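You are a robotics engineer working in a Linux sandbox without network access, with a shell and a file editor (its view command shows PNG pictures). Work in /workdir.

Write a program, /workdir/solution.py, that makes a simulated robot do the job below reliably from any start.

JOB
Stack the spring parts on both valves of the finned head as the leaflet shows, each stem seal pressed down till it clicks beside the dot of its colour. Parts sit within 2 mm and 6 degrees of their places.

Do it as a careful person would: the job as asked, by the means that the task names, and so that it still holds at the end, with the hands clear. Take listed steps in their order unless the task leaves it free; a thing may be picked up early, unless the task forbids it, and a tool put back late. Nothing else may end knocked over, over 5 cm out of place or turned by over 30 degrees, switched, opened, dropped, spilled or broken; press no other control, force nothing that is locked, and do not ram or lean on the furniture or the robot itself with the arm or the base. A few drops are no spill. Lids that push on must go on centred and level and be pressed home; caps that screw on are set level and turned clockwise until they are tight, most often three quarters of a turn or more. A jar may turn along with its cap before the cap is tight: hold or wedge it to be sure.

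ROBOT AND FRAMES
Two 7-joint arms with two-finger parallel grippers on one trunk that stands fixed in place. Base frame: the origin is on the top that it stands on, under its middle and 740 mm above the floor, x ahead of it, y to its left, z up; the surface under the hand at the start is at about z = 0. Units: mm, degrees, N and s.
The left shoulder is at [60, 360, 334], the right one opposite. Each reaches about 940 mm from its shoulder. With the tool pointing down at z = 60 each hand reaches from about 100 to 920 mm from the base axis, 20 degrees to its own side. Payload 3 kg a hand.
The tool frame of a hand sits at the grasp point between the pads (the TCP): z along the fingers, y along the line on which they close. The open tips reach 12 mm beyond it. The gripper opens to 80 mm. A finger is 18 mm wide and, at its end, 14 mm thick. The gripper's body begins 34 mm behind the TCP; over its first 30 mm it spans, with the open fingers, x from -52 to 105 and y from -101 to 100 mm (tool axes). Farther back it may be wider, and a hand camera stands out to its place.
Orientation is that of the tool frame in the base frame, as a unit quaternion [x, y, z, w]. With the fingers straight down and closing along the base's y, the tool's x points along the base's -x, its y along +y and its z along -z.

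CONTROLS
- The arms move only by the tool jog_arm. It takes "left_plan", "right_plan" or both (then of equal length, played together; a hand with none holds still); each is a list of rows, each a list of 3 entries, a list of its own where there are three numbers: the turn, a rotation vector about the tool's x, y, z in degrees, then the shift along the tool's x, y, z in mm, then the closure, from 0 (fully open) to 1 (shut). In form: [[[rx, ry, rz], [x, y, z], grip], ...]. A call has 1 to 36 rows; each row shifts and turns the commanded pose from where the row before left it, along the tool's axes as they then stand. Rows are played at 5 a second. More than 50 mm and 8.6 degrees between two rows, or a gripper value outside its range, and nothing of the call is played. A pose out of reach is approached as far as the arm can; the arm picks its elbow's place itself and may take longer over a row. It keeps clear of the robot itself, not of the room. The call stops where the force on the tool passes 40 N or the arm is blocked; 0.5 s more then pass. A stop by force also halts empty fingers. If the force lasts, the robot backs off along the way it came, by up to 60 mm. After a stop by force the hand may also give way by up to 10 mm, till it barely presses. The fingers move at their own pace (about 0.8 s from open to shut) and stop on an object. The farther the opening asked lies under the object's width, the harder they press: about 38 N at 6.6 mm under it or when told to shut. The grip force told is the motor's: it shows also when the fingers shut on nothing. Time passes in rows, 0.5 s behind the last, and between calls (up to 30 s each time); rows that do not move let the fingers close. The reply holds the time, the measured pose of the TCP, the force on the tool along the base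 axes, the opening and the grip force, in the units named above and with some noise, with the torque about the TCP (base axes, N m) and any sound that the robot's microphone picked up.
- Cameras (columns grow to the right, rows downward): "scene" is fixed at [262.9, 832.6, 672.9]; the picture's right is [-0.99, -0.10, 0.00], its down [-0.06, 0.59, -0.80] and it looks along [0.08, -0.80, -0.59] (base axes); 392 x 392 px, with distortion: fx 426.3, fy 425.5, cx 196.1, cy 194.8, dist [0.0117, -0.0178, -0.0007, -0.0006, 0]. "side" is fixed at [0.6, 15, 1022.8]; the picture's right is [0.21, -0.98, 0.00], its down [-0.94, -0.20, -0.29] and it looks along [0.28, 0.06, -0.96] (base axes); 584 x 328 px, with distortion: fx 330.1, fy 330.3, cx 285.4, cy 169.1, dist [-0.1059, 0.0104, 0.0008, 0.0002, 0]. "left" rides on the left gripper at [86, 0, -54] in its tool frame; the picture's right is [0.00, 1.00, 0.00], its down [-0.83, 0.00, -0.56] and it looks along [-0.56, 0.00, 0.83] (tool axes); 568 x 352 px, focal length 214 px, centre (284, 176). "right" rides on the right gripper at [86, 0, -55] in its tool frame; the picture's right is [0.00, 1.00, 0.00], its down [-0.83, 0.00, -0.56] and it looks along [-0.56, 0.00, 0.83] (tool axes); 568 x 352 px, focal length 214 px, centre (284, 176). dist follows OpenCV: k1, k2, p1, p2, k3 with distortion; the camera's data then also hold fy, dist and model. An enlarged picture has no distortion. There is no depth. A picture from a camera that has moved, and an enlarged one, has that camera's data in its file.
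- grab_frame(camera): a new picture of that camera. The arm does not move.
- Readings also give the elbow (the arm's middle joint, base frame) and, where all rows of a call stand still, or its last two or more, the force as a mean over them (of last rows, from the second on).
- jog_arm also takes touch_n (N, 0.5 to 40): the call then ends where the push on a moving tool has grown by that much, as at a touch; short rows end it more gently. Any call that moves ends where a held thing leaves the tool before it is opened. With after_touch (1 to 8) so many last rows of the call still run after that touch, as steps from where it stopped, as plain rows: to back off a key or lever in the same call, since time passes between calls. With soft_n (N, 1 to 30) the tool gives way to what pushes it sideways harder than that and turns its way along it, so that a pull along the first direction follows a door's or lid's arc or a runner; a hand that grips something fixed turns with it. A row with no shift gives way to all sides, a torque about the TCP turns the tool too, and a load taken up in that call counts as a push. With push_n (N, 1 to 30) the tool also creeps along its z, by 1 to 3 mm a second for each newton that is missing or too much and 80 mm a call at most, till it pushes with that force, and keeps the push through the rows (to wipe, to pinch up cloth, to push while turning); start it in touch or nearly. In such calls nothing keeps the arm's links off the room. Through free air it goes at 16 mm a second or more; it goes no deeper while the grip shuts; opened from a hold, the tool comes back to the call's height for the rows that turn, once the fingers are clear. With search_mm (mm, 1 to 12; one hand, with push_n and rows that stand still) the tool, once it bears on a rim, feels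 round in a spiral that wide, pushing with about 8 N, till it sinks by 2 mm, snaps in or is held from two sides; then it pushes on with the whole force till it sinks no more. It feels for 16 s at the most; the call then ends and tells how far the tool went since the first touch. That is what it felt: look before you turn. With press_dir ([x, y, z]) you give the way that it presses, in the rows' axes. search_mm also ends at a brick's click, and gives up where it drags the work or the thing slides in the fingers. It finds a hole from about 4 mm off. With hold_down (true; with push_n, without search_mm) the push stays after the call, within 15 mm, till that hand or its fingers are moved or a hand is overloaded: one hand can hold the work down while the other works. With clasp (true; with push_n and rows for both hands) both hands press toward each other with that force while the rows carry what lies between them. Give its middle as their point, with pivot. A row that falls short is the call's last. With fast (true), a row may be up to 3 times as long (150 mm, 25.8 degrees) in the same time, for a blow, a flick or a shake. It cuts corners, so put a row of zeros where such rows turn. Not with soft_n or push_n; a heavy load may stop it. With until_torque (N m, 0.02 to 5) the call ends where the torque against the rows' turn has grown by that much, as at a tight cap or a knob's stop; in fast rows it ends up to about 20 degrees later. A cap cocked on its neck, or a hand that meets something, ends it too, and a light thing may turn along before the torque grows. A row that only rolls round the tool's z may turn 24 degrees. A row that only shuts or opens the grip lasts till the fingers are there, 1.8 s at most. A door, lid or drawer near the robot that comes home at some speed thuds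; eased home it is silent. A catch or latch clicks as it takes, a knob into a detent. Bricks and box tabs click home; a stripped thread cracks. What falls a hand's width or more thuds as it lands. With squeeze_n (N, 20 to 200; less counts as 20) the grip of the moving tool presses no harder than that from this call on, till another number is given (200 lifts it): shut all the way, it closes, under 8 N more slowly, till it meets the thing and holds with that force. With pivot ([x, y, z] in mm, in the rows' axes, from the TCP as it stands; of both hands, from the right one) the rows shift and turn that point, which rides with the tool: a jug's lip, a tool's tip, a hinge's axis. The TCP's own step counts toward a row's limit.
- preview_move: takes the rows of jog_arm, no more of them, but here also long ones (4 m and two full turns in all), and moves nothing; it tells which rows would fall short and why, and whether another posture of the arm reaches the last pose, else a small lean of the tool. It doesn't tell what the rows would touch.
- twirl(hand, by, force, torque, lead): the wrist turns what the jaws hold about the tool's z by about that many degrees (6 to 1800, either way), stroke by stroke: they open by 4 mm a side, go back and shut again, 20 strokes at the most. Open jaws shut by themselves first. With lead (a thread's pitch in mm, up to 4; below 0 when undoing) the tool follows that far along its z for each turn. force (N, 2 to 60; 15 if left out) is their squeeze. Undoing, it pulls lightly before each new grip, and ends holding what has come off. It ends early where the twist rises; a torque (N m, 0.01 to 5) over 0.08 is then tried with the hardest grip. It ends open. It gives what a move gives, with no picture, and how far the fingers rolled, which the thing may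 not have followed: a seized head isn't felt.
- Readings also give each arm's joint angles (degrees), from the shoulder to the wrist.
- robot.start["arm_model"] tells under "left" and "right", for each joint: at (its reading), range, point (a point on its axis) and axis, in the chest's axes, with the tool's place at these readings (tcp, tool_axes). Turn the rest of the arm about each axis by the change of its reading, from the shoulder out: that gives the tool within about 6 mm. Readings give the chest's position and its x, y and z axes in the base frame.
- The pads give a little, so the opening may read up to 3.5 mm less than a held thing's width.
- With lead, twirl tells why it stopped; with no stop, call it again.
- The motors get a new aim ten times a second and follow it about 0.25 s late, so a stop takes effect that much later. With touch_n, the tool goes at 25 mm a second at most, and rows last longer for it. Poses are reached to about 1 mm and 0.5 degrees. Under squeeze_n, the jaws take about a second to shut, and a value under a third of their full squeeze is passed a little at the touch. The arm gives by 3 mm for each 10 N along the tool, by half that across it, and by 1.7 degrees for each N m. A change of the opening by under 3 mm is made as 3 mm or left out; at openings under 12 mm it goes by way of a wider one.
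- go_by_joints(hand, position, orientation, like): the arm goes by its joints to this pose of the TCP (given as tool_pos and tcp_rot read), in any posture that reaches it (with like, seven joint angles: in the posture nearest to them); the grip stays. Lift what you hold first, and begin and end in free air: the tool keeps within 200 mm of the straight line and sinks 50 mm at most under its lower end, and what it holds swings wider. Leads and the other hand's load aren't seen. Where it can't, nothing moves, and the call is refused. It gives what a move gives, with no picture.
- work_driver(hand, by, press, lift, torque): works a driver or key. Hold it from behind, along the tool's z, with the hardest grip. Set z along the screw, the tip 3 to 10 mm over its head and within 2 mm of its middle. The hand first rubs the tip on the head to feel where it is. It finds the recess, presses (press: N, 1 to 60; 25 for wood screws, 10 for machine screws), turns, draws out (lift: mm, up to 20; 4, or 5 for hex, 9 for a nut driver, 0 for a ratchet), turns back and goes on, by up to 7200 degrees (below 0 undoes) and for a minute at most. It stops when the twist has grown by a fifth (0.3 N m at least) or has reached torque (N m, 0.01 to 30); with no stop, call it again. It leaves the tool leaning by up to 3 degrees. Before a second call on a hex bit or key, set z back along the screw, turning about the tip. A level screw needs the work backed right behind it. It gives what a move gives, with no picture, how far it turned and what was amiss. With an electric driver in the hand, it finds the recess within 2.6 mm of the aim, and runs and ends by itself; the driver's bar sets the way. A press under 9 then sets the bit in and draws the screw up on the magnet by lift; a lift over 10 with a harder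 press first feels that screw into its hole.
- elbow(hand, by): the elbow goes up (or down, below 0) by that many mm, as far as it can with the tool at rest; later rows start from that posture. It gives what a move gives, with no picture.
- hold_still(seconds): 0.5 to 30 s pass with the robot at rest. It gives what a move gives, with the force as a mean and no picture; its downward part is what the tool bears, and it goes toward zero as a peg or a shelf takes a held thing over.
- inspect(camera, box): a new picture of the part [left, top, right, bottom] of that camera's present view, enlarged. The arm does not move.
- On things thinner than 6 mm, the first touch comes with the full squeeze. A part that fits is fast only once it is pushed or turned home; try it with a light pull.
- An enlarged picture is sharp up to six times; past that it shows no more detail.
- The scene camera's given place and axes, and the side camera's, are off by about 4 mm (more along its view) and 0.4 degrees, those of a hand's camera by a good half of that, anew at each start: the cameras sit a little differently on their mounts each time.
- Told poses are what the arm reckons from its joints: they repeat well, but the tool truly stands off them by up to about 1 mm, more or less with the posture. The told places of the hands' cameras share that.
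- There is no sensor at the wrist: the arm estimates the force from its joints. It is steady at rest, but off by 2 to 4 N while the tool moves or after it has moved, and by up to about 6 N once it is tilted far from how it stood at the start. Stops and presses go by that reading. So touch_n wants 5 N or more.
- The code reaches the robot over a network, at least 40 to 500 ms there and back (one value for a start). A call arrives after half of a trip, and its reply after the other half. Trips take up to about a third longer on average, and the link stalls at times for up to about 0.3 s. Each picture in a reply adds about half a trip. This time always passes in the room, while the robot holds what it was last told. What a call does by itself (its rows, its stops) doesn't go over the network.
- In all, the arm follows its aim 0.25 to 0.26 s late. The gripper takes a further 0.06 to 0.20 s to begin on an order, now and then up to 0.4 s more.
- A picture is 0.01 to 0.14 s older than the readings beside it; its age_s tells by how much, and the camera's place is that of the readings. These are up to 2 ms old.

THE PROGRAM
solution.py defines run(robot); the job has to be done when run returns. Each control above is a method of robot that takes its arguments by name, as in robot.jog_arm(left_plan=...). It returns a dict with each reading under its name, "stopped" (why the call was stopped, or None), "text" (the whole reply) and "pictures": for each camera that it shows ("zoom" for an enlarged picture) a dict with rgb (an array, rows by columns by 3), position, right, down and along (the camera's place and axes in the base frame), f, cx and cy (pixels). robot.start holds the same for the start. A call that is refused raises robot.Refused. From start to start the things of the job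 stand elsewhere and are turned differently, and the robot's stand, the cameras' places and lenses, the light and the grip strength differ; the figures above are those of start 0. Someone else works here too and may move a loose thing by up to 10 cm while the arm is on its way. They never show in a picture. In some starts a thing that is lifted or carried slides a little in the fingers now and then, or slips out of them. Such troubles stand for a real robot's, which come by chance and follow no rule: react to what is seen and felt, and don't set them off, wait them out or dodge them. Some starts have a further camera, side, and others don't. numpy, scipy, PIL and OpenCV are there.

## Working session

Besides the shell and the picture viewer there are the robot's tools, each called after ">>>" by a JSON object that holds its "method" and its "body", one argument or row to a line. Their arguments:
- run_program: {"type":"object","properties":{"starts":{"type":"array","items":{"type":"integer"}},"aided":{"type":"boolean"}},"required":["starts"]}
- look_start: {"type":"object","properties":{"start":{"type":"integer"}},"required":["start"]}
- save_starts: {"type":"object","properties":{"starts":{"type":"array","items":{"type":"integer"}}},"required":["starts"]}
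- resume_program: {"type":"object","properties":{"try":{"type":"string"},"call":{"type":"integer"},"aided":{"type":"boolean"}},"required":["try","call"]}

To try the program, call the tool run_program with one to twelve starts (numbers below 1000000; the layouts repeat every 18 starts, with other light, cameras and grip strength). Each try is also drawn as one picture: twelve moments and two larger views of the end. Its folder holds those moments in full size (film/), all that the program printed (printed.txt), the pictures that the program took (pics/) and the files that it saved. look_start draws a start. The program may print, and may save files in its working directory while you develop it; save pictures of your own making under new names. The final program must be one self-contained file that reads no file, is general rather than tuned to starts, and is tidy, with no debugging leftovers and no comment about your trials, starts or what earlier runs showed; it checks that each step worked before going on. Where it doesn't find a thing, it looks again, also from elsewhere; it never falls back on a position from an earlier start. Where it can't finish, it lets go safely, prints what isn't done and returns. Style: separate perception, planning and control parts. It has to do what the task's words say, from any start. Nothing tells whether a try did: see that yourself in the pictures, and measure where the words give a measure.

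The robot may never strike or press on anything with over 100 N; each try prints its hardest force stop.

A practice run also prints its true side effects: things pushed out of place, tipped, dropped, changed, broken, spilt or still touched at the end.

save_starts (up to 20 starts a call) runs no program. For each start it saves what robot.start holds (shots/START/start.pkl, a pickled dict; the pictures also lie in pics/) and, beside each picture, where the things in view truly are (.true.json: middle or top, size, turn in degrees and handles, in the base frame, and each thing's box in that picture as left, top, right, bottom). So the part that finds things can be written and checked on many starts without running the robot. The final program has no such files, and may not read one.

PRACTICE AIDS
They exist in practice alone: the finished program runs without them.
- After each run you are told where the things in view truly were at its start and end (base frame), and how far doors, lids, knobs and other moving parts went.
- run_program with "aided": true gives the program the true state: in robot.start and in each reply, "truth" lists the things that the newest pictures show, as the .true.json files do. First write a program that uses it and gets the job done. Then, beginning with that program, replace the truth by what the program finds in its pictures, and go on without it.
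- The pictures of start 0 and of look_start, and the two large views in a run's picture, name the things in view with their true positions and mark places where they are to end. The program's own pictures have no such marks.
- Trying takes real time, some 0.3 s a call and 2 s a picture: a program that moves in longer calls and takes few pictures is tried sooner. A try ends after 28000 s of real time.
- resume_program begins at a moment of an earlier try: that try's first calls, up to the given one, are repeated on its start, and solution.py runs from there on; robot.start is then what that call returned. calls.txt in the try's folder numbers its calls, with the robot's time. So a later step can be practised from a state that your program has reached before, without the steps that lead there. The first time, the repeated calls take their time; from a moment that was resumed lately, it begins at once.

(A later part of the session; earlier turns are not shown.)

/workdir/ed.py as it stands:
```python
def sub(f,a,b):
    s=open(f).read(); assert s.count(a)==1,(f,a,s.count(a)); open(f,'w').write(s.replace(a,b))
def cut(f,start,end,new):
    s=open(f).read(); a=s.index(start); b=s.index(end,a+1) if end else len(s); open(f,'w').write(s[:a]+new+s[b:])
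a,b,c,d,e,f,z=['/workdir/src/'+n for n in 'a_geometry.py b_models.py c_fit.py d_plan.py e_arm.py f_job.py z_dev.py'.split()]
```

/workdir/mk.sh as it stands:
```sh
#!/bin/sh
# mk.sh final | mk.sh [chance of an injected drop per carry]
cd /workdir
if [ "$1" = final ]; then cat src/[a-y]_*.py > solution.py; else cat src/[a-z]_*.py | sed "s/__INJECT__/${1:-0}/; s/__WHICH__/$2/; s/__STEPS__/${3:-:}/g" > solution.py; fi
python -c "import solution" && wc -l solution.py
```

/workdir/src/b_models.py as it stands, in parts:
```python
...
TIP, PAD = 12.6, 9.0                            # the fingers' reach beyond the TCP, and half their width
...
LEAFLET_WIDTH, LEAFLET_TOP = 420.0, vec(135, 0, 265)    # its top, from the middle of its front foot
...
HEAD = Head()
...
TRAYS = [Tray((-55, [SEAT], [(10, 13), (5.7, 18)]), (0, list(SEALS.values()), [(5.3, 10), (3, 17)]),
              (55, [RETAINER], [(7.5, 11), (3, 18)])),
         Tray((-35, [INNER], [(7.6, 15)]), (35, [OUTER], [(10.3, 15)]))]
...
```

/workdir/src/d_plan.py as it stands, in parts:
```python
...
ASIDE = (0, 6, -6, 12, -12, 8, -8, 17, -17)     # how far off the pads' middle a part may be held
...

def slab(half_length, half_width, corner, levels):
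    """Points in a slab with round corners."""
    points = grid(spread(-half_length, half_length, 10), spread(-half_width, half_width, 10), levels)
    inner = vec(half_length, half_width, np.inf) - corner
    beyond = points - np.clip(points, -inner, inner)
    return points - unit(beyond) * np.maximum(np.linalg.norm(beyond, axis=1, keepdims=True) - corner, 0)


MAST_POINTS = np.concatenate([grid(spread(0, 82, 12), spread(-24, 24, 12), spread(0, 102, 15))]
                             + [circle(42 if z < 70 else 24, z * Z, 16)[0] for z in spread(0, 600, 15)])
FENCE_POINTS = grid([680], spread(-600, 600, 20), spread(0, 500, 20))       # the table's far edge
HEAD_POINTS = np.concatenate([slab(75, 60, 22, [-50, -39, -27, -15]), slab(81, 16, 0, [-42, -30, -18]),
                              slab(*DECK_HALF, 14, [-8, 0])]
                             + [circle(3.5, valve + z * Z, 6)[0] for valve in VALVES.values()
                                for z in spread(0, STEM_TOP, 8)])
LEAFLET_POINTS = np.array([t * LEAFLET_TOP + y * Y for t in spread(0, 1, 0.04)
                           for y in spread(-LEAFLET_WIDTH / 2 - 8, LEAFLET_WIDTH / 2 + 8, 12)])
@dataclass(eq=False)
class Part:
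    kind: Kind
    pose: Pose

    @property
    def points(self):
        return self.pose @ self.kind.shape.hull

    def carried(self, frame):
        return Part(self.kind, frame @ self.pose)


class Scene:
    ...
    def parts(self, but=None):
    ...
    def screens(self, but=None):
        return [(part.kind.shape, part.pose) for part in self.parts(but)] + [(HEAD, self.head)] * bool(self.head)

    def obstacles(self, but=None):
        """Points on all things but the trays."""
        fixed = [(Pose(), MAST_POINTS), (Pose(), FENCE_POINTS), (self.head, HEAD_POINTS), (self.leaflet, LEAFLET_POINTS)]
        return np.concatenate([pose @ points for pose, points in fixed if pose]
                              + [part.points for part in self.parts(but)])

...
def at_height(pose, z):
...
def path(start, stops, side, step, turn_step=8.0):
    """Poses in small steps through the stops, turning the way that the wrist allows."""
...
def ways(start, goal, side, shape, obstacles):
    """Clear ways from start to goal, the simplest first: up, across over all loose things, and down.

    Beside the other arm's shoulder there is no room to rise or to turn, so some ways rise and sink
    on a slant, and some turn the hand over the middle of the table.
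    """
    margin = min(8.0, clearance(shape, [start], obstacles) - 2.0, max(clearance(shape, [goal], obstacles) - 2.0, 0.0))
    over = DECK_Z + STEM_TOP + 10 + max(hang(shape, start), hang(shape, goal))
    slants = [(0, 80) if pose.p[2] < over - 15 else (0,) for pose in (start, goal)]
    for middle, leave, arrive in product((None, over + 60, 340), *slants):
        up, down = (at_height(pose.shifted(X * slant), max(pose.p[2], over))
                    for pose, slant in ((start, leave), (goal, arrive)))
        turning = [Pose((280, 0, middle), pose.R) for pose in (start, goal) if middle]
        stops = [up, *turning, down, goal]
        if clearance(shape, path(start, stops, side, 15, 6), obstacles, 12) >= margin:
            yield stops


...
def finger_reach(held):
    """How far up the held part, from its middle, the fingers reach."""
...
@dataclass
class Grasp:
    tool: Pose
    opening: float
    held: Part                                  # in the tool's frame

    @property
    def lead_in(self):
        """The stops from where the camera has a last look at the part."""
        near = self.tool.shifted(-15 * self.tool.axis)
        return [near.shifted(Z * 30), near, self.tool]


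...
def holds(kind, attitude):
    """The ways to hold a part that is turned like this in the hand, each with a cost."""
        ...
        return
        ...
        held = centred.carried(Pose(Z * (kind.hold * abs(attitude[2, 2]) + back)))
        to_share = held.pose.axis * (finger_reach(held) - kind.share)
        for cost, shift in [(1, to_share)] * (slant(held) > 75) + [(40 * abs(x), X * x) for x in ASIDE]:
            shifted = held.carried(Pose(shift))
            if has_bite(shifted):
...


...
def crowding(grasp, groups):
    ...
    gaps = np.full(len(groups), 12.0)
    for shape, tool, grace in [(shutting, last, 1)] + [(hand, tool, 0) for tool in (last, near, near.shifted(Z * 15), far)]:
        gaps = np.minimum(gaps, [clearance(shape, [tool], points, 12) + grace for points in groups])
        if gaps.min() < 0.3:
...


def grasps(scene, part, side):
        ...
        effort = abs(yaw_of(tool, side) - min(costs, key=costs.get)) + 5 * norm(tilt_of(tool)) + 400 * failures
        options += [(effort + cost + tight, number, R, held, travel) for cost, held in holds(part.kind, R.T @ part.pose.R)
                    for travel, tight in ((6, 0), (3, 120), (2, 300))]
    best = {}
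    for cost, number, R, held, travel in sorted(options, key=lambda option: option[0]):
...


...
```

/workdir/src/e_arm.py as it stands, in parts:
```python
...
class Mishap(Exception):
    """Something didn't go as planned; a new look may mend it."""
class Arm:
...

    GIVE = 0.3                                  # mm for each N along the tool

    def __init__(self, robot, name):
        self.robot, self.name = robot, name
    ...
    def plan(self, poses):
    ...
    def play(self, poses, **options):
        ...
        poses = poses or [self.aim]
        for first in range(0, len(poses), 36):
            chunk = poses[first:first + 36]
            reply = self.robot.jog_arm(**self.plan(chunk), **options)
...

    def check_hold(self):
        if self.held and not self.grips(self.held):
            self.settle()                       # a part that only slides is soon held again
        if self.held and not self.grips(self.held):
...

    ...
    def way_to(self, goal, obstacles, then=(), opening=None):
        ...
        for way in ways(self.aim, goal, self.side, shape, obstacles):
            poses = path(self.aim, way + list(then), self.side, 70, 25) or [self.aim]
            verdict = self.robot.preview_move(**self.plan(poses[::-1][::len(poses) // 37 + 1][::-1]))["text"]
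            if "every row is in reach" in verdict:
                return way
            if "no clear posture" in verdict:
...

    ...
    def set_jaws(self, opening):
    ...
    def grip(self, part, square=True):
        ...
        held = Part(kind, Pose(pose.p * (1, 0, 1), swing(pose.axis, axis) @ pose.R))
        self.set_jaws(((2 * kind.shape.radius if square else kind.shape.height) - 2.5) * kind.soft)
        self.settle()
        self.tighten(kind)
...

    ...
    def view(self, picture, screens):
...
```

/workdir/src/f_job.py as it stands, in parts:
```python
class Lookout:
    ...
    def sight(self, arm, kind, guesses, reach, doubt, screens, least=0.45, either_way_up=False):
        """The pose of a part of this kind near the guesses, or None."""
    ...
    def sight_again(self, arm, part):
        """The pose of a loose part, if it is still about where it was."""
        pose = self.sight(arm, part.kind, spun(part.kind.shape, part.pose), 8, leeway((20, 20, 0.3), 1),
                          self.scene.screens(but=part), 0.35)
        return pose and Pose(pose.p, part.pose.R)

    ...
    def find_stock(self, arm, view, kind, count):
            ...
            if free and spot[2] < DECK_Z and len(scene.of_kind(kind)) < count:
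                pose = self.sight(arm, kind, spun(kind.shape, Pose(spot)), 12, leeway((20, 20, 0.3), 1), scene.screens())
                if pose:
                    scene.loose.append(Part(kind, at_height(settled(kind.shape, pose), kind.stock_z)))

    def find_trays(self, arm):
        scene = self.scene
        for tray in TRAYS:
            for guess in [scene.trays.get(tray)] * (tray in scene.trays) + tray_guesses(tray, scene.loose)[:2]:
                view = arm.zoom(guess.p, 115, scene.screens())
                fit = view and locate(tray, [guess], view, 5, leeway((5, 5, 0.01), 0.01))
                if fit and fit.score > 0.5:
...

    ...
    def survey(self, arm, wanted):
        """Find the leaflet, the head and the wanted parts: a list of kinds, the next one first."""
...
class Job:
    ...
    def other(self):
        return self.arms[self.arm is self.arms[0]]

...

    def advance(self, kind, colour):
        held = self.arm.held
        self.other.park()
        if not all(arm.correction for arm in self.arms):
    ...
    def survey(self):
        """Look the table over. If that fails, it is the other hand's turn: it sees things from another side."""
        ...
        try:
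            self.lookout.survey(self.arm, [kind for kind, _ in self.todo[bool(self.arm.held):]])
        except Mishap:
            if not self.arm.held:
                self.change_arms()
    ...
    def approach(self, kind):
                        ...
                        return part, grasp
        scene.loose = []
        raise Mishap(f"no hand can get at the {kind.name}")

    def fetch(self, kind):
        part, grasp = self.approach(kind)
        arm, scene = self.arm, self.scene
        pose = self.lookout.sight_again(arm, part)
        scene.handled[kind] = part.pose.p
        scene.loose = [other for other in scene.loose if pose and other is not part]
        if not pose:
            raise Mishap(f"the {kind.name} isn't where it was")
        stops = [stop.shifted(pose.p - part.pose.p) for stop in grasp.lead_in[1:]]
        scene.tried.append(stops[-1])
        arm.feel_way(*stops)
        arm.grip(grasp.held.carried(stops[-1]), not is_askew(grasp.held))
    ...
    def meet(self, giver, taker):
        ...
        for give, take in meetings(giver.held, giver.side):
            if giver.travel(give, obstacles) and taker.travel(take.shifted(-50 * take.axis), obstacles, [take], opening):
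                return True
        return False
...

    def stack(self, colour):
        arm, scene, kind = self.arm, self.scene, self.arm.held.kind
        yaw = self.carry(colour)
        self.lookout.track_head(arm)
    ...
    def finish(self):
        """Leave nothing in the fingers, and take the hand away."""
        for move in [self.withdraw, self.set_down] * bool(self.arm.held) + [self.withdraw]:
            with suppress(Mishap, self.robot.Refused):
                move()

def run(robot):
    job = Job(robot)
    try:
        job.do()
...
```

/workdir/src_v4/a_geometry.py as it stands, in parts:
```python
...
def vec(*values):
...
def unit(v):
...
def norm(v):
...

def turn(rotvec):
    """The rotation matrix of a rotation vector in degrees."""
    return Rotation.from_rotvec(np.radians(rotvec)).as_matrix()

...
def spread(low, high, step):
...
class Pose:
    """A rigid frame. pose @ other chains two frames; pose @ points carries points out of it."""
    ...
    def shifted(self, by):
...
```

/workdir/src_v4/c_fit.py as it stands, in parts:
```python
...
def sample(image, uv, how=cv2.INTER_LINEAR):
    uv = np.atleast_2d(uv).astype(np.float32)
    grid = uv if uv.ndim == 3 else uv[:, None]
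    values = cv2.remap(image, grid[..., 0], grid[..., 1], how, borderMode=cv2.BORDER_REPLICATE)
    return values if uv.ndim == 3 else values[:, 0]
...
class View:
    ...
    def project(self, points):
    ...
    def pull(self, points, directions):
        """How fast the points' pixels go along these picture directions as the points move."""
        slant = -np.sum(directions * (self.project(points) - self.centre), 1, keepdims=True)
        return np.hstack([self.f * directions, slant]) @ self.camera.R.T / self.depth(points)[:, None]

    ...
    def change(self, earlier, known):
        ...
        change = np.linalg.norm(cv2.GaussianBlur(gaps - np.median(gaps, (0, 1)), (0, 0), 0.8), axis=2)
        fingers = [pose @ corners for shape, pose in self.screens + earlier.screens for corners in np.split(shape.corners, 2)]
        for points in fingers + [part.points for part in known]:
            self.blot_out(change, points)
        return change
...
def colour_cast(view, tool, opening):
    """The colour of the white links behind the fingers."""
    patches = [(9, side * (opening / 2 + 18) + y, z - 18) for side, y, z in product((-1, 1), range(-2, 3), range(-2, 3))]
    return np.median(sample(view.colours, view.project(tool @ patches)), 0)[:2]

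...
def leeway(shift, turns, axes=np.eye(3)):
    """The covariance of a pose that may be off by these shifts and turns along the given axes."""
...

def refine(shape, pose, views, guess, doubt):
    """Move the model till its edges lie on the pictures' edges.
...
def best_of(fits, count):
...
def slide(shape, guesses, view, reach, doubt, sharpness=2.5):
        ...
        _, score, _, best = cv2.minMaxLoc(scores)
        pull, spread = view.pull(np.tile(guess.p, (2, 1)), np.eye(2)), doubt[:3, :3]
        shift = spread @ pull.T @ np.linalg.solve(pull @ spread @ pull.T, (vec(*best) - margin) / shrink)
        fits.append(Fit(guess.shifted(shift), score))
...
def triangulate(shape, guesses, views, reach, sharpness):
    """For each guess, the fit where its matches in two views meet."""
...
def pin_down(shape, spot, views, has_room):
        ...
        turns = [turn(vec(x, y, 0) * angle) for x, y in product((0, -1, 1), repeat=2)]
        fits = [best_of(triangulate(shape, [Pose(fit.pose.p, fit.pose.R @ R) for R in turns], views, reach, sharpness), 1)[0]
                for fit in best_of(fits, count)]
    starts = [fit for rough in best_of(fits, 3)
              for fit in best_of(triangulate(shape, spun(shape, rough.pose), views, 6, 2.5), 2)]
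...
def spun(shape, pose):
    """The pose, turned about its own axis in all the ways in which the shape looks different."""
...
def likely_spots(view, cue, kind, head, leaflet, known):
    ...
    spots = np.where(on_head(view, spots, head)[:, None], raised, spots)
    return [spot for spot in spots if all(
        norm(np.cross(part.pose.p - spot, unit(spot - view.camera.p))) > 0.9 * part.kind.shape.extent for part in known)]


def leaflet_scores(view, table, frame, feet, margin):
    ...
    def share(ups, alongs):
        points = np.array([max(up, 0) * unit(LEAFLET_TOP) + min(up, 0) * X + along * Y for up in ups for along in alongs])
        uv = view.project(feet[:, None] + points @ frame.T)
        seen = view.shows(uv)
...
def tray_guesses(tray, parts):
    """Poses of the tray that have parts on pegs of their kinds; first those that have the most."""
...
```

```bash
cd /workdir && python - <<'E'
from ed import *
sub(a,'''def turn(rotvec):
    """The rotation matrix of a rotation vector in degrees."""
    return Rotation.from_rotvec(np.radians(rotvec)).as_matrix()''','''def turn(by):
    """The rotation matrix of a rotation vector in degrees."""
    return Rotation.from_rotvec(np.radians(by)).as_matrix()''')
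sub(c,'''    uv = np.atleast_2d(uv).astype(np.float32)
    grid = uv if uv.ndim == 3 else uv[:, None]
    values = cv2.remap(image, grid[..., 0], grid[..., 1], how, borderMode=cv2.BORDER_REPLICATE)''','''    """The image's values at these pixels, a list or a table of them."""
    uv = np.atleast_2d(uv).astype(np.float32)
    table = uv if uv.ndim == 3 else uv[:, None]
    values = cv2.remap(image, table[..., 0], table[..., 1], how, borderMode=cv2.BORDER_REPLICATE)''')
sub(c,'''        slant = -np.sum(directions * (self.project(points) - self.centre), 1, keepdims=True)
        return np.hstack([self.f * directions, slant])''','''        by_depth = -np.sum(directions * (self.project(points) - self.centre), 1, keepdims=True)
        return np.hstack([self.f * directions, by_depth])''')
sub(c,'''        pull, spread = view.pull(np.tile(guess.p, (2, 1)), np.eye(2)), doubt[:3, :3]
        shift = spread @ pull.T @ np.linalg.solve(pull @ spread @ pull.T, (vec(*best) - margin) / shrink)''','''        pull, play = view.pull(np.tile(guess.p, (2, 1)), np.eye(2)), doubt[:3, :3]
        shift = play @ pull.T @ np.linalg.solve(pull @ play @ pull.T, (vec(*best) - margin) / shrink)''')
sub(c,'''        fingers = [pose @ corners for shape, pose in self.screens + earlier.screens for corners in np.split(shape.corners, 2)]
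''','''        fingers = [pose @ corners for shape, pose in self.screens + earlier.screens
                   for corners in np.split(shape.corners, 2)]
''')
sub(c,'''    patches = [(9, side * (opening / 2 + 18) + y, z - 18) for side, y, z in product((-1, 1), range(-2, 3), range(-2, 3))]
''','''    patch = range(-2, 3)
    patches = [(PAD, side * (opening / 2 + 18) + y, z - 18) for side, y, z in product((-1, 1), patch, patch)]
''')
sub(c,'''        fits = [best_of(triangulate(shape, [Pose(fit.pose.p, fit.pose.R @ R) for R in turns], views, reach, sharpness), 1)[0]
                for fit in best_of(fits, count)]
''','''        variants = [[Pose(fit.pose.p, fit.pose.R @ R) for R in turns] for fit in best_of(fits, count)]
        fits = [best_of(triangulate(shape, guesses, views, reach, sharpness), 1)[0] for guesses in variants]
''')
sub(c,'''    return [spot for spot in spots if all(
        norm(np.cross(part.pose.p - spot, unit(spot - view.camera.p))) > 0.9 * part.kind.shape.extent for part in known)]
''','''    return [spot for spot, ray in zip(spots, unit(spots - view.camera.p))
            if all(norm(np.cross(part.pose.p - spot, ray)) > 0.9 * part.kind.shape.extent for part in known)]
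''')
sub(c,'''        points = np.array([max(up, 0) * unit(LEAFLET_TOP) + min(up, 0) * X + along * Y for up in ups for along in alongs])
''','''        points = np.array([up * (unit(LEAFLET_TOP) if up > 0 else X) + along * Y for up, along in product(ups, alongs)])
''')
sub(d,'''def slab(half_length, half_width, corner, levels):
    """Points in a slab with round corners."""
    points = grid(spread(-half_length, half_length, 10), spread(-half_width, half_width, 10), levels)
    inner = vec(half_length, half_width, np.inf) - corner''','''def slab(half_x, half_y, corner, levels):
    """Points in a slab with round corners."""
    points = grid(spread(-half_x, half_x, 10), spread(-half_y, half_y, 10), levels)
    inner = vec(half_x, half_y, np.inf) - corner''')
sub(d,'''    slants = [(0, 80) if pose.p[2] < over - 15 else (0,) for pose in (start, goal)]
    for middle, leave, arrive in product((None, over + 60, 340), *slants):
        up, down = (at_height(pose.shifted(X * slant), max(pose.p[2], over))
                    for pose, slant in ((start, leave), (goal, arrive)))''','''    aheads = [(0, 80) if pose.p[2] < over - 15 else (0,) for pose in (start, goal)]
    for middle, leave, arrive in product((None, over + 60, 340), *aheads):
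        up, down = (at_height(pose.shifted(X * ahead), max(pose.p[2], over))
                    for pose, ahead in ((start, leave), (goal, arrive)))''')
sub(d,'''        fixed = [(Pose(), MAST_POINTS), (Pose(), FENCE_POINTS), (self.head, HEAD_POINTS), (self.leaflet, LEAFLET_POINTS)]
        return np.concatenate([pose @ points for pose, points in fixed if pose]
                              + [part.points for part in self.parts(but)])''','''        things = [(self.head, HEAD_POINTS), (self.leaflet, LEAFLET_POINTS)]
        return np.concatenate([MAST_POINTS, FENCE_POINTS] + [pose @ points for pose, points in things if pose]
                              + [part.points for part in self.parts(but)])''')
sub(d,'''    for shape, tool, grace in [(shutting, last, 1)] + [(hand, tool, 0) for tool in (last, near, near.shifted(Z * 15), far)]:
''','''    way_in = (last, near, near.shifted(Z * 15), far)
    for shape, tool, grace in [(shutting, last, 1)] + [(hand, tool, 0) for tool in way_in]:
''')
sub(d,'''        options += [(effort + cost + tight, number, R, held, travel) for cost, held in holds(part.kind, R.T @ part.pose.R)
                    for travel, tight in ((6, 0), (3, 120), (2, 300))]''','''        options += [(effort + cost + tight, number, R, held, travel)
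                    for cost, held in holds(part.kind, R.T @ part.pose.R)
                    for travel, tight in ((6, 0), (3, 120), (2, 300))]''')
sub(d,'''        return [(part.kind.shape, part.pose) for part in self.parts(but)] + [(HEAD, self.head)] * bool(self.head)
''','''        """The (shape, pose) of all that may hide something from a camera."""
        screens = [(part.kind.shape, part.pose) for part in self.parts(but)]
        return screens + [(HEAD, self.head)] if self.head else screens
''')
sub(d,'''class Part:
    kind: Kind''','''class Part:
    """A part of some kind, at a pose in the frame of the base, the head or a hand."""
    kind: Kind''')
sub(d,'''class Grasp:
    tool: Pose''','''class Grasp:
    """A pose of the open hand about a part."""
    tool: Pose''')
sub(d,'''        to_share = held.pose.axis * (finger_reach(held) - kind.share)
        for cost, shift in [(1, to_share)] * (slant(held) > 75) + [(40 * abs(x), X * x) for x in ASIDE]:
''','''        shifts = [(40 * abs(x), X * x) for x in ASIDE]
        if slant(held) > 75:                    # leave room on it for the other hand
            shifts.insert(0, (1, held.pose.axis * (finger_reach(held) - kind.share)))
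        for cost, shift in shifts:
''')
sub(e,'''            poses = path(self.aim, way + list(then), self.side, 70, 25) or [self.aim]
            verdict = self.robot.preview_move(**self.plan(poses[::-1][::len(poses) // 37 + 1][::-1]))["text"]
''','''            poses = path(self.aim, way + list(then), self.side, 70, 25) or [self.aim]
            stride = (len(poses) - 1) // self.ROWS + 1
            verdict = self.robot.preview_move(**self.plan(poses[(len(poses) - 1) % stride::stride]))["text"]
''')
sub(e,'''    GIVE = 0.3                                  # mm for each N along the tool
''','''    GIVE = 0.3                                  # mm for each N along the tool
    ROWS = 36                                   # the most in one call
''')
sub(e,'''        for first in range(0, len(poses), 36):
            chunk = poses[first:first + 36]''','''        for first in range(0, len(poses), self.ROWS):
            chunk = poses[first:first + self.ROWS]''')
sub(e,'''        self.set_jaws(((2 * kind.shape.radius if square else kind.shape.height) - 2.5) * kind.soft)
''','''        width = 2 * kind.shape.radius if square else kind.shape.height
        self.set_jaws(width - 2.5 if kind.soft else 0)
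''')
sub(e,'''    def check_hold(self):
''','''    def check_hold(self):
        """Raise a mishap, with the fingers open, if they have lost their part."""
''')
sub(f,'''                pose = self.sight(arm, kind, spun(kind.shape, Pose(spot)), 12, leeway((20, 20, 0.3), 1), scene.screens())
''','''                pose = self.sight(arm, kind, spun(kind.shape, Pose(spot)), 12, ON_ITS_LEVEL, scene.screens())
''')
sub(f,'''        pose = self.sight(arm, part.kind, spun(part.kind.shape, part.pose), 8, leeway((20, 20, 0.3), 1),
                          self.scene.screens(but=part), 0.35)
''','''        guesses = spun(part.kind.shape, part.pose)
        pose = self.sight(arm, part.kind, guesses, 8, ON_ITS_LEVEL, self.scene.screens(but=part), 0.35)
''')
sub(c,'''def refine(shape, pose, views, guess, doubt):''','''ON_ITS_LEVEL = leeway((20, 20, 0.3), 1)         # of a part that may only have been shifted sideways


def refine(shape, pose, views, guess, doubt):''')
sub(f,'''            if giver.travel(give, obstacles) and taker.travel(take.shifted(-50 * take.axis), obstacles, [take], opening):
''','''            near = take.shifted(-50 * take.axis)
            if giver.travel(give, obstacles) and taker.travel(near, obstacles, [take], opening):
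''')
sub(f,'''        return self.arms[self.arm is self.arms[0]]''','''        return next(arm for arm in self.arms if arm is not self.arm)''')
sub(f,'''    def find_trays(self, arm):
        scene = self.scene
        for tray in TRAYS:
            for guess in [scene.trays.get(tray)] * (tray in scene.trays) + tray_guesses(tray, scene.loose)[:2]:
''','''    def find_trays(self, arm):
        """Look for each tray where it was, then under its parts."""
        scene = self.scene
        for tray in TRAYS:
            for guess in filter(None, [scene.trays.get(tray)] + tray_guesses(tray, scene.loose)[:2]):
''')
sub(f,'''    def advance(self, kind, colour):
''','''    def advance(self, kind, colour):
        """Make the one move that comes next, as things stand."""
''')
sub(f,'''    def fetch(self, kind):
''','''    def fetch(self, kind):
        """Take up a part of this kind, after a last look at it from near."""
''')
sub(f,'''    def stack(self, colour):
''','''    def stack(self, colour):
        """Put the held part on the valve, and see that it is in its place."""
''')
sub(f,'''        scene.loose = [other for other in scene.loose if pose and other is not part]
        if not pose:
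            raise Mishap(f"the {kind.name} isn't where it was")
''','''        if not pose:
            scene.loose.clear()
            raise Mishap(f"the {kind.name} isn't where it was")
        scene.loose.remove(part)
''')
sub(f,'''        scene.loose = []
        raise Mishap(f"no hand''','''        scene.loose.clear()
        raise Mishap(f"no hand''')
sub(f,'''        for move in [self.withdraw, self.set_down] * bool(self.arm.held) + [self.withdraw]:
''','''        for move in (self.withdraw, self.set_down, self.withdraw) if self.arm.held else (self.withdraw,):
''')
sub(f,'''def run(robot):
''','''def run(robot):
    """Do the job, or tell what is left of it."""
''')
sub(f,'''        try:
            self.lookout.survey(self.arm, [kind for kind, _ in self.todo[bool(self.arm.held):]])
''','''        wanted = [kind for kind, _ in self.todo]
        try:
            self.lookout.survey(self.arm, wanted[1:] if self.arm.held else wanted)
''')
E
./mk.sh final; awk 'length>120{print FILENAME": "FNR": "length}' src/[a-f]*.py; sed -n '/def approach/,/def fetch/p' src/f_job.py
```

```text
1892 solution.py
    def approach(self, kind):
        """Bring a hand over a part of this kind. Gives the part and the grasp."""
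        scene = self.scene
        for part in scene.of_kind(kind):
            for arm in sorted(self.arms, key=lambda arm: -arm.side * part.pose.p[1] - 100 * (arm is self.arm)):
                if arm is not self.arm and grasps(scene, part, arm.side):
                    self.change_arms()
                    self.survey()
                for grasp in grasps(scene, part, arm.side) if arm is self.arm else []:
                    if arm.travel(grasp.lead_in[0], scene.obstacles(), grasp.lead_in[1:], grasp.opening):
                        return part, grasp
        scene.loose.clear()
        raise Mishap(f"no hand can get at the {kind.name}")

    def fetch(self, kind):
```

```bash
cd /workdir && ./mk.sh && rm -rf src_v5 && cp -r src src_v5
```

```text
2000 solution.py
```

>>> {"method": "run_program", "body": {
  "starts": [125,126,127,128,129,130,131,132,133,134,135,136]
}}

```text
start 125: the program ran to its end; ended at 531 s after 378 calls; force stops 1, the hardest at 40 N; side effects: none; picture: runs/039_start125/film.png
truly, at the start (base frame, mm): finned head middle [263.0, -110.0, 54.0], turned 152.0 degrees; spring seat middle [222.0, 55.0, 16.0], turned -90.0 degrees; inner spring middle [238.0, -325.0, 23.0], turned -68.0 degrees; outer spring middle [264.0, -390.0, 25.0], turned -68.0 degrees; spring retainer middle [222.0, 165.0, 16.0], turned -90.0 degrees; spring seat middle [278.0, 55.0, 16.0], turned -90.0 degrees; inner spring middle [290.0, -304.0, 23.0], turned -68.0 degrees; outer spring middle [316.0, -369.0, 25.0], turned -68.0 degrees; spring retainer middle [278.0, 165.0, 16.0], turned -90.0 degrees; green stem seal middle [222.0, 110.0, 11.0], turned -90.0 degrees; red stem seal middle [278.0, 110.0, 11.0], turned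 -90.0 degrees; spring leaflet middle [495.0, -97.0, 133.0], turned -87.0 degrees; spring tray middle [277.0, -347.0, 8.0], turned -68.0 degrees; seal tray middle [250.0, 110.0, 9.0], turned -90.0 degrees
truly, at the end (base frame, mm): finned head middle [263.0, -110.0, 54.0], turned 152.0 degrees; spring seat middle [289.0, -124.0, 61.0], turned -105.0 degrees; inner spring middle [289.0, -124.0, 81.0], turned -38.0 degrees; outer spring middle [289.0, -124.0, 81.0], turned -23.0 degrees; spring retainer middle [289.0, -124.0, 99.0], turned -90.0 degrees; spring seat middle [238.0, -97.0, 61.0], turned -120.0 degrees; inner spring middle [237.0, -97.0, 81.0], turned -69.0 degrees; outer spring middle [238.0, -97.0, 81.0], turned -99.0 degrees; spring retainer middle [238.0, -97.0, 99.0], turned -90.0 degrees; green stem seal middle [289.0, -124.0, 71.0], turned -104.0 degrees; red stem seal middle [237.0, -97.0, 71.0], turned -106.0 degrees; spring leaflet middle [495.0, -97.0, 133.0], turned -87.0 degrees; seal tray middle [250.0, 110.0, 9.0], turned -90.0 degrees

start 126: the program ran to its end; ended at 609 s after 387 calls; force stops 0; side effects: none; picture: runs/039_start126/film.png
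truly, at the start (base frame, mm): finned head middle [193.0, 26.0, 54.0], turned 162.0 degrees; spring seat middle [222.0, 205.0, 16.0], turned -90.0 degrees; inner spring middle [229.0, -141.0, 23.0], turned -98.0 degrees; outer spring middle [220.0, -210.0, 25.0], turned -98.0 degrees; spring retainer middle [222.0, 315.0, 16.0], turned -90.0 degrees; spring seat middle [278.0, 205.0, 16.0], turned -90.0 degrees; inner spring middle [285.0, -149.0, 23.0], turned -98.0 degrees; outer spring middle [275.0, -218.0, 25.0], turned -98.0 degrees; spring retainer middle [278.0, 315.0, 16.0], turned -90.0 degrees; green stem seal middle [222.0, 260.0, 11.0], turned -90.0 degrees; red stem seal middle [278.0, 260.0, 11.0], turned -90.0 degrees; spring leaflet middle [516.0, 94.0, 133.0], turned -73.0 degrees; seal tray middle [250.0, 260.0, 9.0], turned -90.0 degrees
truly, at the end (base frame, mm): finned head middle [192.0, 26.0, 54.0], turned 162.0 degrees; spring seat middle [165.0, 35.0, 61.0], turned -105.0 degrees; inner spring middle [165.0, 35.0, 81.0], turned -67.0 degrees; outer spring middle [165.0, 35.0, 81.0], turned -37.0 degrees; spring retainer middle [165.0, 35.0, 99.0], turned -75.0 degrees; spring seat middle [220.0, 17.0, 61.0], turned -105.0 degrees; inner spring middle [220.0, 17.0, 81.0], turned -127.0 degrees; outer spring middle [220.0, 17.0, 81.0], turned -142.0 degrees; spring retainer middle [220.0, 17.0, 99.0], turned -90.0 degrees; green stem seal middle [220.0, 17.0, 71.0], turned -90.0 degrees; red stem seal middle [165.0, 35.0, 71.0], turned -93.0 degrees; spring leaflet middle [516.0, 94.0, 133.0], turned -73.0 degrees; spring tray middle [252.0, -179.0, 8.0], turned -98.0 degrees; seal tray middle [250.0, 260.0, 9.0], turned -90.0 degrees

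start 127: the program ran to its end; ended at 600 s after 388 calls; force stops 0; side effects: none; picture: runs/039_start127/film.png
truly, at the start (base frame, mm): finned head middle [283.0, -3.0, 54.0], turned 54.0 degrees; spring seat middle [272.0, 155.0, 16.0], turned -90.0 degrees; inner spring middle [259.0, -225.0, 23.0], turned -93.0 degrees; outer spring middle [255.0, -295.0, 25.0], turned -93.0 degrees; spring retainer middle [272.0, 265.0, 16.0], turned -90.0 degrees; spring seat middle [328.0, 155.0, 16.0], turned -90.0 degrees; inner spring middle [315.0, -228.0, 23.0], turned -93.0 degrees; outer spring middle [311.0, -298.0, 25.0], turned -93.0 degrees; spring retainer middle [328.0, 265.0, 16.0], turned -90.0 degrees; green stem seal middle [272.0, 210.0, 11.0], turned -90.0 degrees; red stem seal middle [328.0, 210.0, 11.0], turned -90.0 degrees; spring leaflet middle [556.0, -33.0, 133.0], turned -75.0 degrees; seal tray middle [300.0, 210.0, 9.0], turned -90.0 degrees
truly, at the end (base frame, mm): finned head middle [283.0, -3.0, 54.0], turned 55.0 degrees; spring seat middle [300.0, 20.0, 61.0], turned -32.0 degrees; inner spring middle [300.0, 21.0, 81.0], turned -95.0 degrees; outer spring middle [300.0, 20.0, 81.0], turned -63.0 degrees; spring retainer middle [300.0, 21.0, 99.0], turned -93.0 degrees; spring seat middle [266.0, -27.0, 61.0], turned -16.0 degrees; inner spring middle [266.0, -27.0, 81.0], turned -63.0 degrees; outer spring middle [266.0, -27.0, 81.0], turned -63.0 degrees; spring retainer middle [266.0, -27.0, 99.0], turned -92.0 degrees; green stem seal middle [266.0, -27.0, 71.0], turned -75.0 degrees; red stem seal middle [300.0, 20.0, 71.0], turned -91.0 degrees; spring leaflet middle [556.0, -33.0, 133.0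], turned -75.0 degrees; seal tray middle [300.0, 210.0, 9.0], turned -90.0 degrees; spring tray middle [285.0, -262.0, 8.0], turned -93.0 degrees

start 128: the program ran to its end; ended at 520 s after 381 calls; force stops 0; side effects: none; picture: runs/039_start128/film.png
truly, at the start (base frame, mm): finned head middle [314.0, 0.0, 54.0], turned -151.0 degrees; spring seat middle [272.0, 155.0, 16.0], turned -90.0 degrees; inner spring middle [270.0, -237.0, 23.0], turned -80.0 degrees; outer spring middle [282.0, -306.0, 25.0], turned -80.0 degrees; spring retainer middle [272.0, 265.0, 16.0], turned -90.0 degrees; spring seat middle [328.0, 155.0, 16.0], turned -90.0 degrees; inner spring middle [325.0, -227.0, 23.0], turned -80.0 degrees; outer spring middle [337.0, -296.0, 25.0], turned -80.0 degrees; spring retainer middle [328.0, 265.0, 16.0], turned -90.0 degrees; green stem seal middle [272.0, 210.0, 11.0], turned -90.0 degrees; red stem seal middle [328.0, 210.0, 11.0], turned -90.0 degrees; spring leaflet middle [548.0, -49.0, 133.0], turned -88.0 degrees; spring tray middle [304.0, -267.0, 8.0], turned -80.0 degrees
truly, at the end (base frame, mm): finned head middle [314.0, 0.0, 54.0], turned -151.0 degrees; spring seat middle [339.0, 14.0, 61.0], turned -60.0 degrees; inner spring middle [339.0, 14.0, 81.0], turned -108.0 degrees; outer spring middle [339.0, 14.0, 81.0], turned -124.0 degrees; spring retainer middle [339.0, 14.0, 99.0], turned -90.0 degrees; spring seat middle [288.0, -14.0, 61.0], turned -61.0 degrees; inner spring middle [288.0, -14.0, 81.0], turned -93.0 degrees; outer spring middle [289.0, -14.0, 81.0], turned -79.0 degrees; spring retainer middle [288.0, -14.0, 99.0], turned -90.0 degrees; green stem seal middle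 [339.0, 14.0, 71.0], turned -77.0 degrees; red stem seal middle [288.0, -14.0, 71.0], turned -95.0 degrees; spring leaflet middle [548.0, -49.0, 133.0], turned -88.0 degrees; seal tray middle [300.0, 211.0, 9.0], turned -90.0 degrees; spring tray middle [304.0, -266.0, 8.0], turned -80.0 degrees

start 129: the program ran to its end; ended at 459 s after 375 calls; force stops 0; side effects: none; picture: runs/039_start129/film.png
truly, at the start (base frame, mm): finned head middle [321.0, -95.0, 54.0], turned -22.0 degrees; spring seat middle [276.0, 55.0, 16.0], turned -87.0 degrees; inner spring middle [270.0, -305.0, 23.0], turned -76.0 degrees; outer spring middle [287.0, -373.0, 25.0], turned -76.0 degrees; spring retainer middle [271.0, 165.0, 16.0], turned -87.0 degrees; spring seat middle [332.0, 58.0, 16.0], turned -87.0 degrees; inner spring middle [325.0, -291.0, 23.0], turned -76.0 degrees; outer spring middle [342.0, -359.0, 25.0], turned -76.0 degrees; spring retainer middle [327.0, 167.0, 16.0], turned -87.0 degrees; green stem seal middle [273.0, 110.0, 11.0], turned -87.0 degrees; red stem seal middle [329.0, 112.0, 11.0], turned -87.0 degrees; spring leaflet middle [561.0, -68.0, 133.0], turned -80.0 degrees; spring tray middle [306.0, -332.0, 8.0], turned -76.0 degrees; seal tray middle [301.0, 111.0, 9.0], turned -87.0 degrees
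truly, at the end (base frame, mm): finned head middle [321.0, -95.0, 54.0], turned -22.0 degrees; spring seat middle [294.0, -84.0, 61.0], turned -44.0 degrees; inner spring middle [294.0, -84.0, 81.0], turned -76.0 degrees; outer spring middle [294.0, -83.0, 81.0], turned -76.0 degrees; spring retainer middle [294.0, -84.0, 99.0], turned -88.0 degrees; spring seat middle [348.0, -106.0, 61.0], turned -104.0 degrees; inner spring middle [348.0, -106.0, 81.0], turned -76.0 degrees; outer spring middle [348.0, -106.0, 81.0], turned -76.0 degrees; spring retainer middle [348.0, -106.0, 99.0], turned -73.0 degrees; green stem seal middle [294.0, -84.0, 71.0], turned -88.0 degrees; red stem seal middle [348.0, -106.0, 71.0], turned -88.0 degrees; seal tray middle [300.0, 111.0, 9.0], turned -88.0 degrees; spring leaflet middle [561.0, -68.0, 133.0], turned -80.0 degrees

start 130: the program ran to its end; ended at 491 s after 378 calls; force stops 0; side effects: none; picture: runs/039_start130/film.png
truly, at the start (base frame, mm): finned head middle [261.0, -9.0, 54.0], turned -10.0 degrees; spring seat middle [272.0, 155.0, 16.0], turned -90.0 degrees; inner spring middle [284.0, -232.0, 23.0], turned -79.0 degrees; outer spring middle [297.0, -301.0, 25.0], turned -79.0 degrees; spring retainer middle [272.0, 265.0, 16.0], turned -90.0 degrees; spring seat middle [328.0, 155.0, 16.0], turned -90.0 degrees; inner spring middle [339.0, -221.0, 23.0], turned -79.0 degrees; outer spring middle [352.0, -290.0, 25.0], turned -79.0 degrees; spring retainer middle [328.0, 265.0, 16.0], turned -90.0 degrees; spring leaflet middle [574.0, 79.0, 133.0], turned -87.0 degrees; seal tray middle [300.0, 210.0, 9.0], turned -90.0 degrees
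truly, at the end (base frame, mm): finned head middle [261.0, -10.0, 54.0], turned -10.0 degrees; spring seat middle [289.0, -15.0, 61.0], turned -106.0 degrees; inner spring middle [289.0, -15.0, 81.0], turned -77.0 degrees; outer spring middle [289.0, -15.0, 81.0], turned -77.0 degrees; spring retainer middle [289.0, -15.0, 99.0], turned -75.0 degrees; spring seat middle [232.0, -5.0, 61.0], turned -136.0 degrees; inner spring middle [233.0, -5.0, 81.0], turned -77.0 degrees; outer spring middle [233.0, -5.0, 81.0], turned -78.0 degrees; spring retainer middle [233.0, -5.0, 99.0], turned -88.0 degrees; green stem seal middle [232.0, -5.0, 71.0], turned -90.0 degrees; red stem seal middle [289.0, -15.0, 71.0], turned -87.0 degrees; spring leaflet middle [574.0, 79.0, 133.0], turned -87.0 degrees; seal tray middle [298.0, 209.0, 9.0], turned -90.0 degrees; spring tray middle [318.0, -261.0, 8.0], turned -79.0 degrees

start 131: the program ran to its end; ended at 654 s after 474 calls; force stops 0; side effects: none; picture: runs/039_start131/film.png
truly, at the start (base frame, mm): finned head middle [310.0, 2.0, 54.0], turned 107.0 degrees; spring seat middle [272.0, 155.0, 16.0], turned -90.0 degrees; inner spring middle [247.0, -188.0, 23.0], turned -87.0 degrees; outer spring middle [251.0, -258.0, 25.0], turned -87.0 degrees; spring retainer middle [272.0, 265.0, 16.0], turned -90.0 degrees; spring seat middle [328.0, 155.0, 16.0], turned -90.0 degrees; inner spring middle [303.0, -185.0, 23.0], turned -87.0 degrees; outer spring middle [307.0, -255.0, 25.0], turned -87.0 degrees; spring retainer middle [328.0, 265.0, 16.0], turned -90.0 degrees; green stem seal middle [272.0, 210.0, 11.0], turned -90.0 degrees; red stem seal middle [328.0, 210.0, 11.0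], turned -90.0 degrees; spring leaflet middle [565.0, -86.0, 133.0], turned -92.0 degrees; seal tray middle [300.0, 210.0, 9.0], turned -90.0 degrees; spring tray middle [277.0, -222.0, 8.0], turned -87.0 degrees
truly, at the end (base frame, mm): finned head middle [310.0, 2.0, 54.0], turned 107.0 degrees; spring seat middle [319.0, -26.0, 61.0], turned -75.0 degrees; inner spring middle [302.0, 29.0, 81.0], turned -91.0 degrees; outer spring middle [319.0, -27.0, 81.0], turned -43.0 degrees; spring retainer middle [319.0, -26.0, 99.0], turned -90.0 degrees; spring seat middle [302.0, 30.0, 61.0], turned -150.0 degrees; inner spring middle [319.0, -26.0, 81.0], turned 15.0 degrees; outer spring middle [302.0, 29.0, 81.0], turned -119.0 degrees; spring retainer middle [302.0, 29.0, 99.0], turned -89.0 degrees; spring leaflet middle [565.0, -86.0, 133.0], turned -92.0 degrees; seal tray middle [300.0, 208.0, 9.0], turned -90.0 degrees; spring tray middle [277.0, -222.0, 8.0], turned -87.0 degrees
Looking again: the inner spring slipped out of the fingers

start 132: the program ran to its end; ended at 508 s after 382 calls; force stops 0; side effects: none; picture: runs/039_start132/film.png
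truly, at the start (base frame, mm): finned head middle [309.0, -42.0, 54.0], turned 90.0 degrees; spring seat middle [222.0, 105.0, 16.0], turned -90.0 degrees; inner spring middle [229.0, -308.0, 23.0], turned -55.0 degrees; outer spring middle [270.0, -365.0, 25.0], turned -55.0 degrees; spring retainer middle [222.0, 215.0, 16.0], turned -90.0 degrees; spring seat middle [278.0, 105.0, 16.0], turned -90.0 degrees; inner spring middle [275.0, -275.0, 23.0], turned -55.0 degrees; outer spring middle [316.0, -333.0, 25.0], turned -55.0 degrees; spring retainer middle [278.0, 215.0, 16.0], turned -90.0 degrees; spring leaflet middle [536.0, -36.0, 133.0], turned -100.0 degrees; spring tray middle [272.0, -320.0, 8.0], turned -55.0 degrees
truly, at the end (base frame, mm): finned head middle [308.0, -42.0, 54.0], turned 90.0 degrees; spring seat middle [308.0, -72.0, 61.0], turned -150.0 degrees; inner spring middle [308.0, -72.0, 81.0], turned -85.0 degrees; outer spring middle [308.0, -72.0, 81.0], turned -10.0 degrees; spring retainer middle [308.0, -71.0, 99.0], turned -89.0 degrees; spring seat middle [308.0, -13.0, 61.0], turned -120.0 degrees; inner spring middle [308.0, -13.0, 81.0], turned -55.0 degrees; outer spring middle [308.0, -13.0, 81.0], turned -25.0 degrees; spring retainer middle [308.0, -13.0, 99.0], turned -90.0 degrees; green stem seal middle [308.0, -71.0, 71.0], turned -90.0 degrees; red stem seal middle [308.0, -13.0, 71.0], turned -90.0 degrees; spring leaflet middle [536.0, -36.0, 133.0], turned -100.0 degrees; seal tray middle [250.0, 160.0, 9.0], turned -90.0 degrees

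start 133: the program ran to its end; ended at 511 s after 399 calls; force stops 1, the hardest at 40 N; side effects: none; picture: runs/039_start133/film.png
truly, at the start (base frame, mm): finned head middle [282.0, -105.0, 54.0], turned 3.0 degrees; spring seat middle [272.0, 55.0, 16.0], turned -90.0 degrees; inner spring middle [260.0, -274.0, 23.0], turned -94.0 degrees; outer spring middle [255.0, -344.0, 25.0], turned -94.0 degrees; spring retainer middle [272.0, 165.0, 16.0], turned -90.0 degrees; spring seat middle [328.0, 55.0, 16.0], turned -90.0 degrees; inner spring middle [316.0, -278.0, 23.0], turned -94.0 degrees; outer spring middle [311.0, -348.0, 25.0], turned -94.0 degrees; spring retainer middle [328.0, 165.0, 16.0], turned -90.0 degrees; green stem seal middle [272.0, 110.0, 11.0], turned -90.0 degrees; red stem seal middle [328.0, 110.0, 11.0], turned -90.0 degrees; spring leaflet middle [521.0, -174.0, 133.0], turned -83.0 degrees; spring tray middle [286.0, -311.0, 8.0], turned -94.0 degrees; seal tray middle [300.0, 110.0, 9.0], turned -90.0 degrees
truly, at the end (base frame, mm): finned head middle [282.0, -105.0, 54.0], turned 3.0 degrees; spring seat middle [310.0, -103.0, 61.0], turned -135.0 degrees; inner spring middle [311.0, -103.0, 81.0], turned -94.0 degrees; outer spring middle [310.0, -103.0, 81.0], turned -94.0 degrees; spring retainer middle [311.0, -103.0, 99.0], turned -90.0 degrees; spring seat middle [253.0, -106.0, 61.0], turned -150.0 degrees; inner spring middle [253.0, -106.0, 81.0], turned -94.0 degrees; outer spring middle [253.0, -106.0, 81.0], turned -95.0 degrees; spring retainer middle [253.0, -106.0, 99.0], turned -90.0 degrees; green stem seal middle [253.0, -106.0, 71.0], turned -90.0 degrees; red stem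 seal middle [311.0, -103.0, 71.0], turned -91.0 degrees; seal tray middle [300.0, 110.0, 9.0], turned -90.0 degrees; spring leaflet middle [521.0, -174.0, 133.0], turned -83.0 degrees

start 134: the program ran to its end; ended at 515 s after 409 calls; force stops 0; side effects: none; picture: runs/039_start134/film.png
truly, at the start (base frame, mm): finned head middle [259.0, 8.0, 54.0], turned 72.0 degrees; spring seat middle [272.0, 155.0, 16.0], turned -90.0 degrees; inner spring middle [253.0, -178.0, 23.0], turned -93.0 degrees; outer spring middle [249.0, -248.0, 25.0], turned -93.0 degrees; spring retainer middle [272.0, 265.0, 16.0], turned -90.0 degrees; spring seat middle [328.0, 155.0, 16.0], turned -90.0 degrees; inner spring middle [309.0, -181.0, 23.0], turned -93.0 degrees; outer spring middle [305.0, -251.0, 25.0], turned -93.0 degrees; spring retainer middle [328.0, 265.0, 16.0], turned -90.0 degrees; green stem seal middle [272.0, 210.0, 11.0], turned -90.0 degrees; red stem seal middle [328.0, 210.0, 11.0], turned -90.0 degrees; spring leaflet middle [564.0, -18.0, 133.0], turned -94.0 degrees; seal tray middle [300.0, 210.0, 9.0], turned -90.0 degrees
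truly, at the end (base frame, mm): finned head middle [320.0, -29.0, 54.0], turned 74.0 degrees; spring seat middle [311.0, -57.0, 61.0], turned -120.0 degrees; inner spring middle [311.0, -57.0, 81.0], turned -92.0 degrees; outer spring middle [311.0, -57.0, 81.0], turned -46.0 degrees; spring retainer middle [311.0, -57.0, 99.0], turned -90.0 degrees; spring seat middle [328.0, -1.0, 61.0], turned -150.0 degrees; inner spring middle [327.0, -2.0, 81.0], turned -79.0 degrees; outer spring middle [328.0, -2.0, 81.0], turned -62.0 degrees; spring retainer middle [327.0, -2.0, 99.0], turned -90.0 degrees; green stem seal middle [312.0, -57.0, 71.0], turned -89.0 degrees; red stem seal middle [327.0, -1.0, 71.0], turned -89.0 degrees; spring leaflet middle [564.0, -18.0, 133.0], turned -94.0 degrees; seal tray middle [300.0, 211.0, 9.0], turned -90.0 degrees; spring tray middle [279.0, -214.0, 8.0], turned -93.0 degrees
Looking again: the head isn't where it was

start 135: the program ran to its end; ended at 532 s after 468 calls; force stops 2, the hardest at 40 N; side effects: none; picture: runs/039_start135/film.png
truly, at the start (base frame, mm): finned head middle [171.0, -98.0, 54.0], turned -166.0 degrees; spring seat middle [222.0, 55.0, 16.0], turned -90.0 degrees; inner spring middle [225.0, -312.0, 23.0], turned -101.0 degrees; outer spring middle [212.0, -381.0, 25.0], turned -101.0 degrees; spring retainer middle [222.0, 165.0, 16.0], turned -90.0 degrees; spring seat middle [278.0, 55.0, 16.0], turned -90.0 degrees; inner spring middle [280.0, -323.0, 23.0], turned -101.0 degrees; outer spring middle [267.0, -392.0, 25.0], turned -101.0 degrees; spring retainer middle [278.0, 165.0, 16.0], turned -90.0 degrees; red stem seal middle [278.0, 110.0, 11.0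], turned -90.0 degrees; spring leaflet middle [541.0, -98.0, 133.0], turned -86.0 degrees; seal tray middle [250.0, 110.0, 9.0], turned -90.0 degrees; spring tray middle [246.0, -352.0, 8.0], turned -101.0 degrees
truly, at the end (base frame, mm): finned head middle [171.0, -99.0, 54.0], turned -165.0 degrees; spring seat middle [143.0, -107.0, 61.0], turned -150.0 degrees; inner spring middle [142.0, -106.0, 81.0], turned -148.0 degrees; outer spring middle [142.0, -107.0, 81.0], turned 3.0 degrees; spring retainer middle [142.0, -107.0, 99.0], turned -91.0 degrees; spring seat middle [199.0, -92.0, 61.0], turned -90.0 degrees; inner spring middle [199.0, -92.0, 81.0], turned -101.0 degrees; outer spring middle [199.0, -92.0, 81.0], turned -56.0 degrees; spring retainer middle [199.0, -92.0, 99.0], turned -80.0 degrees; seal tray middle [250.0, 110.0, 9.0], turned -90.0 degrees; spring leaflet middle [541.0, -98.0, 133.0], turned -86.0 degrees
Looking again: the left arm is stuck
Looking again: the left arm is stuck
Looking again: the right hand was stopped on its way

start 136: the program ran to its end; ended at 490 s after 387 calls; force stops 0; side effects: none; picture: runs/039_start136/film.png
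truly, at the start (base frame, mm): finned head middle [306.0, -11.0, 54.0], turned 73.0 degrees; spring seat middle [222.0, 155.0, 16.0], turned -90.0 degrees; inner spring middle [221.0, -211.0, 23.0], turned -80.0 degrees; outer spring middle [233.0, -280.0, 25.0], turned -80.0 degrees; spring retainer middle [222.0, 265.0, 16.0], turned -90.0 degrees; spring seat middle [278.0, 155.0, 16.0], turned -90.0 degrees; inner spring middle [276.0, -201.0, 23.0], turned -80.0 degrees; outer spring middle [288.0, -270.0, 25.0], turned -80.0 degrees; spring retainer middle [278.0, 265.0, 16.0], turned -90.0 degrees; green stem seal middle [222.0, 210.0, 11.0], turned -90.0 degrees; red stem seal middle [278.0, 210.0, 11.0], turned -90.0 degrees; spring leaflet middle [528.0, -74.0, 133.0], turned -81.0 degrees; spring tray middle [255.0, -240.0, 8.0], turned -80.0 degrees
truly, at the end (base frame, mm): finned head middle [306.0, -11.0, 54.0], turned 73.0 degrees; spring seat middle [297.0, -40.0, 61.0], turned -151.0 degrees; inner spring middle [297.0, -39.0, 81.0], turned -81.0 degrees; outer spring middle [297.0, -40.0, 81.0], turned -35.0 degrees; spring retainer middle [297.0, -39.0, 99.0], turned -90.0 degrees; spring seat middle [314.0, 16.0, 61.0], turned -135.0 degrees; inner spring middle [314.0, 16.0, 81.0], turned -80.0 degrees; outer spring middle [315.0, 16.0, 81.0], turned -50.0 degrees; spring retainer middle [314.0, 16.0, 99.0], turned -90.0 degrees; green stem seal middle [297.0, -39.0, 71.0], turned -90.0 degrees; red stem seal middle [314.0, 16.0, 71.0], turned -90.0 degrees; spring leaflet middle [528.0, -74.0, 133.0], turned -81.0 degrees; seal tray middle [249.0, 209.0, 9.0], turned -90.0 degrees; spring tray middle [255.0, -240.0, 8.0], turned -80.0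 degrees
```

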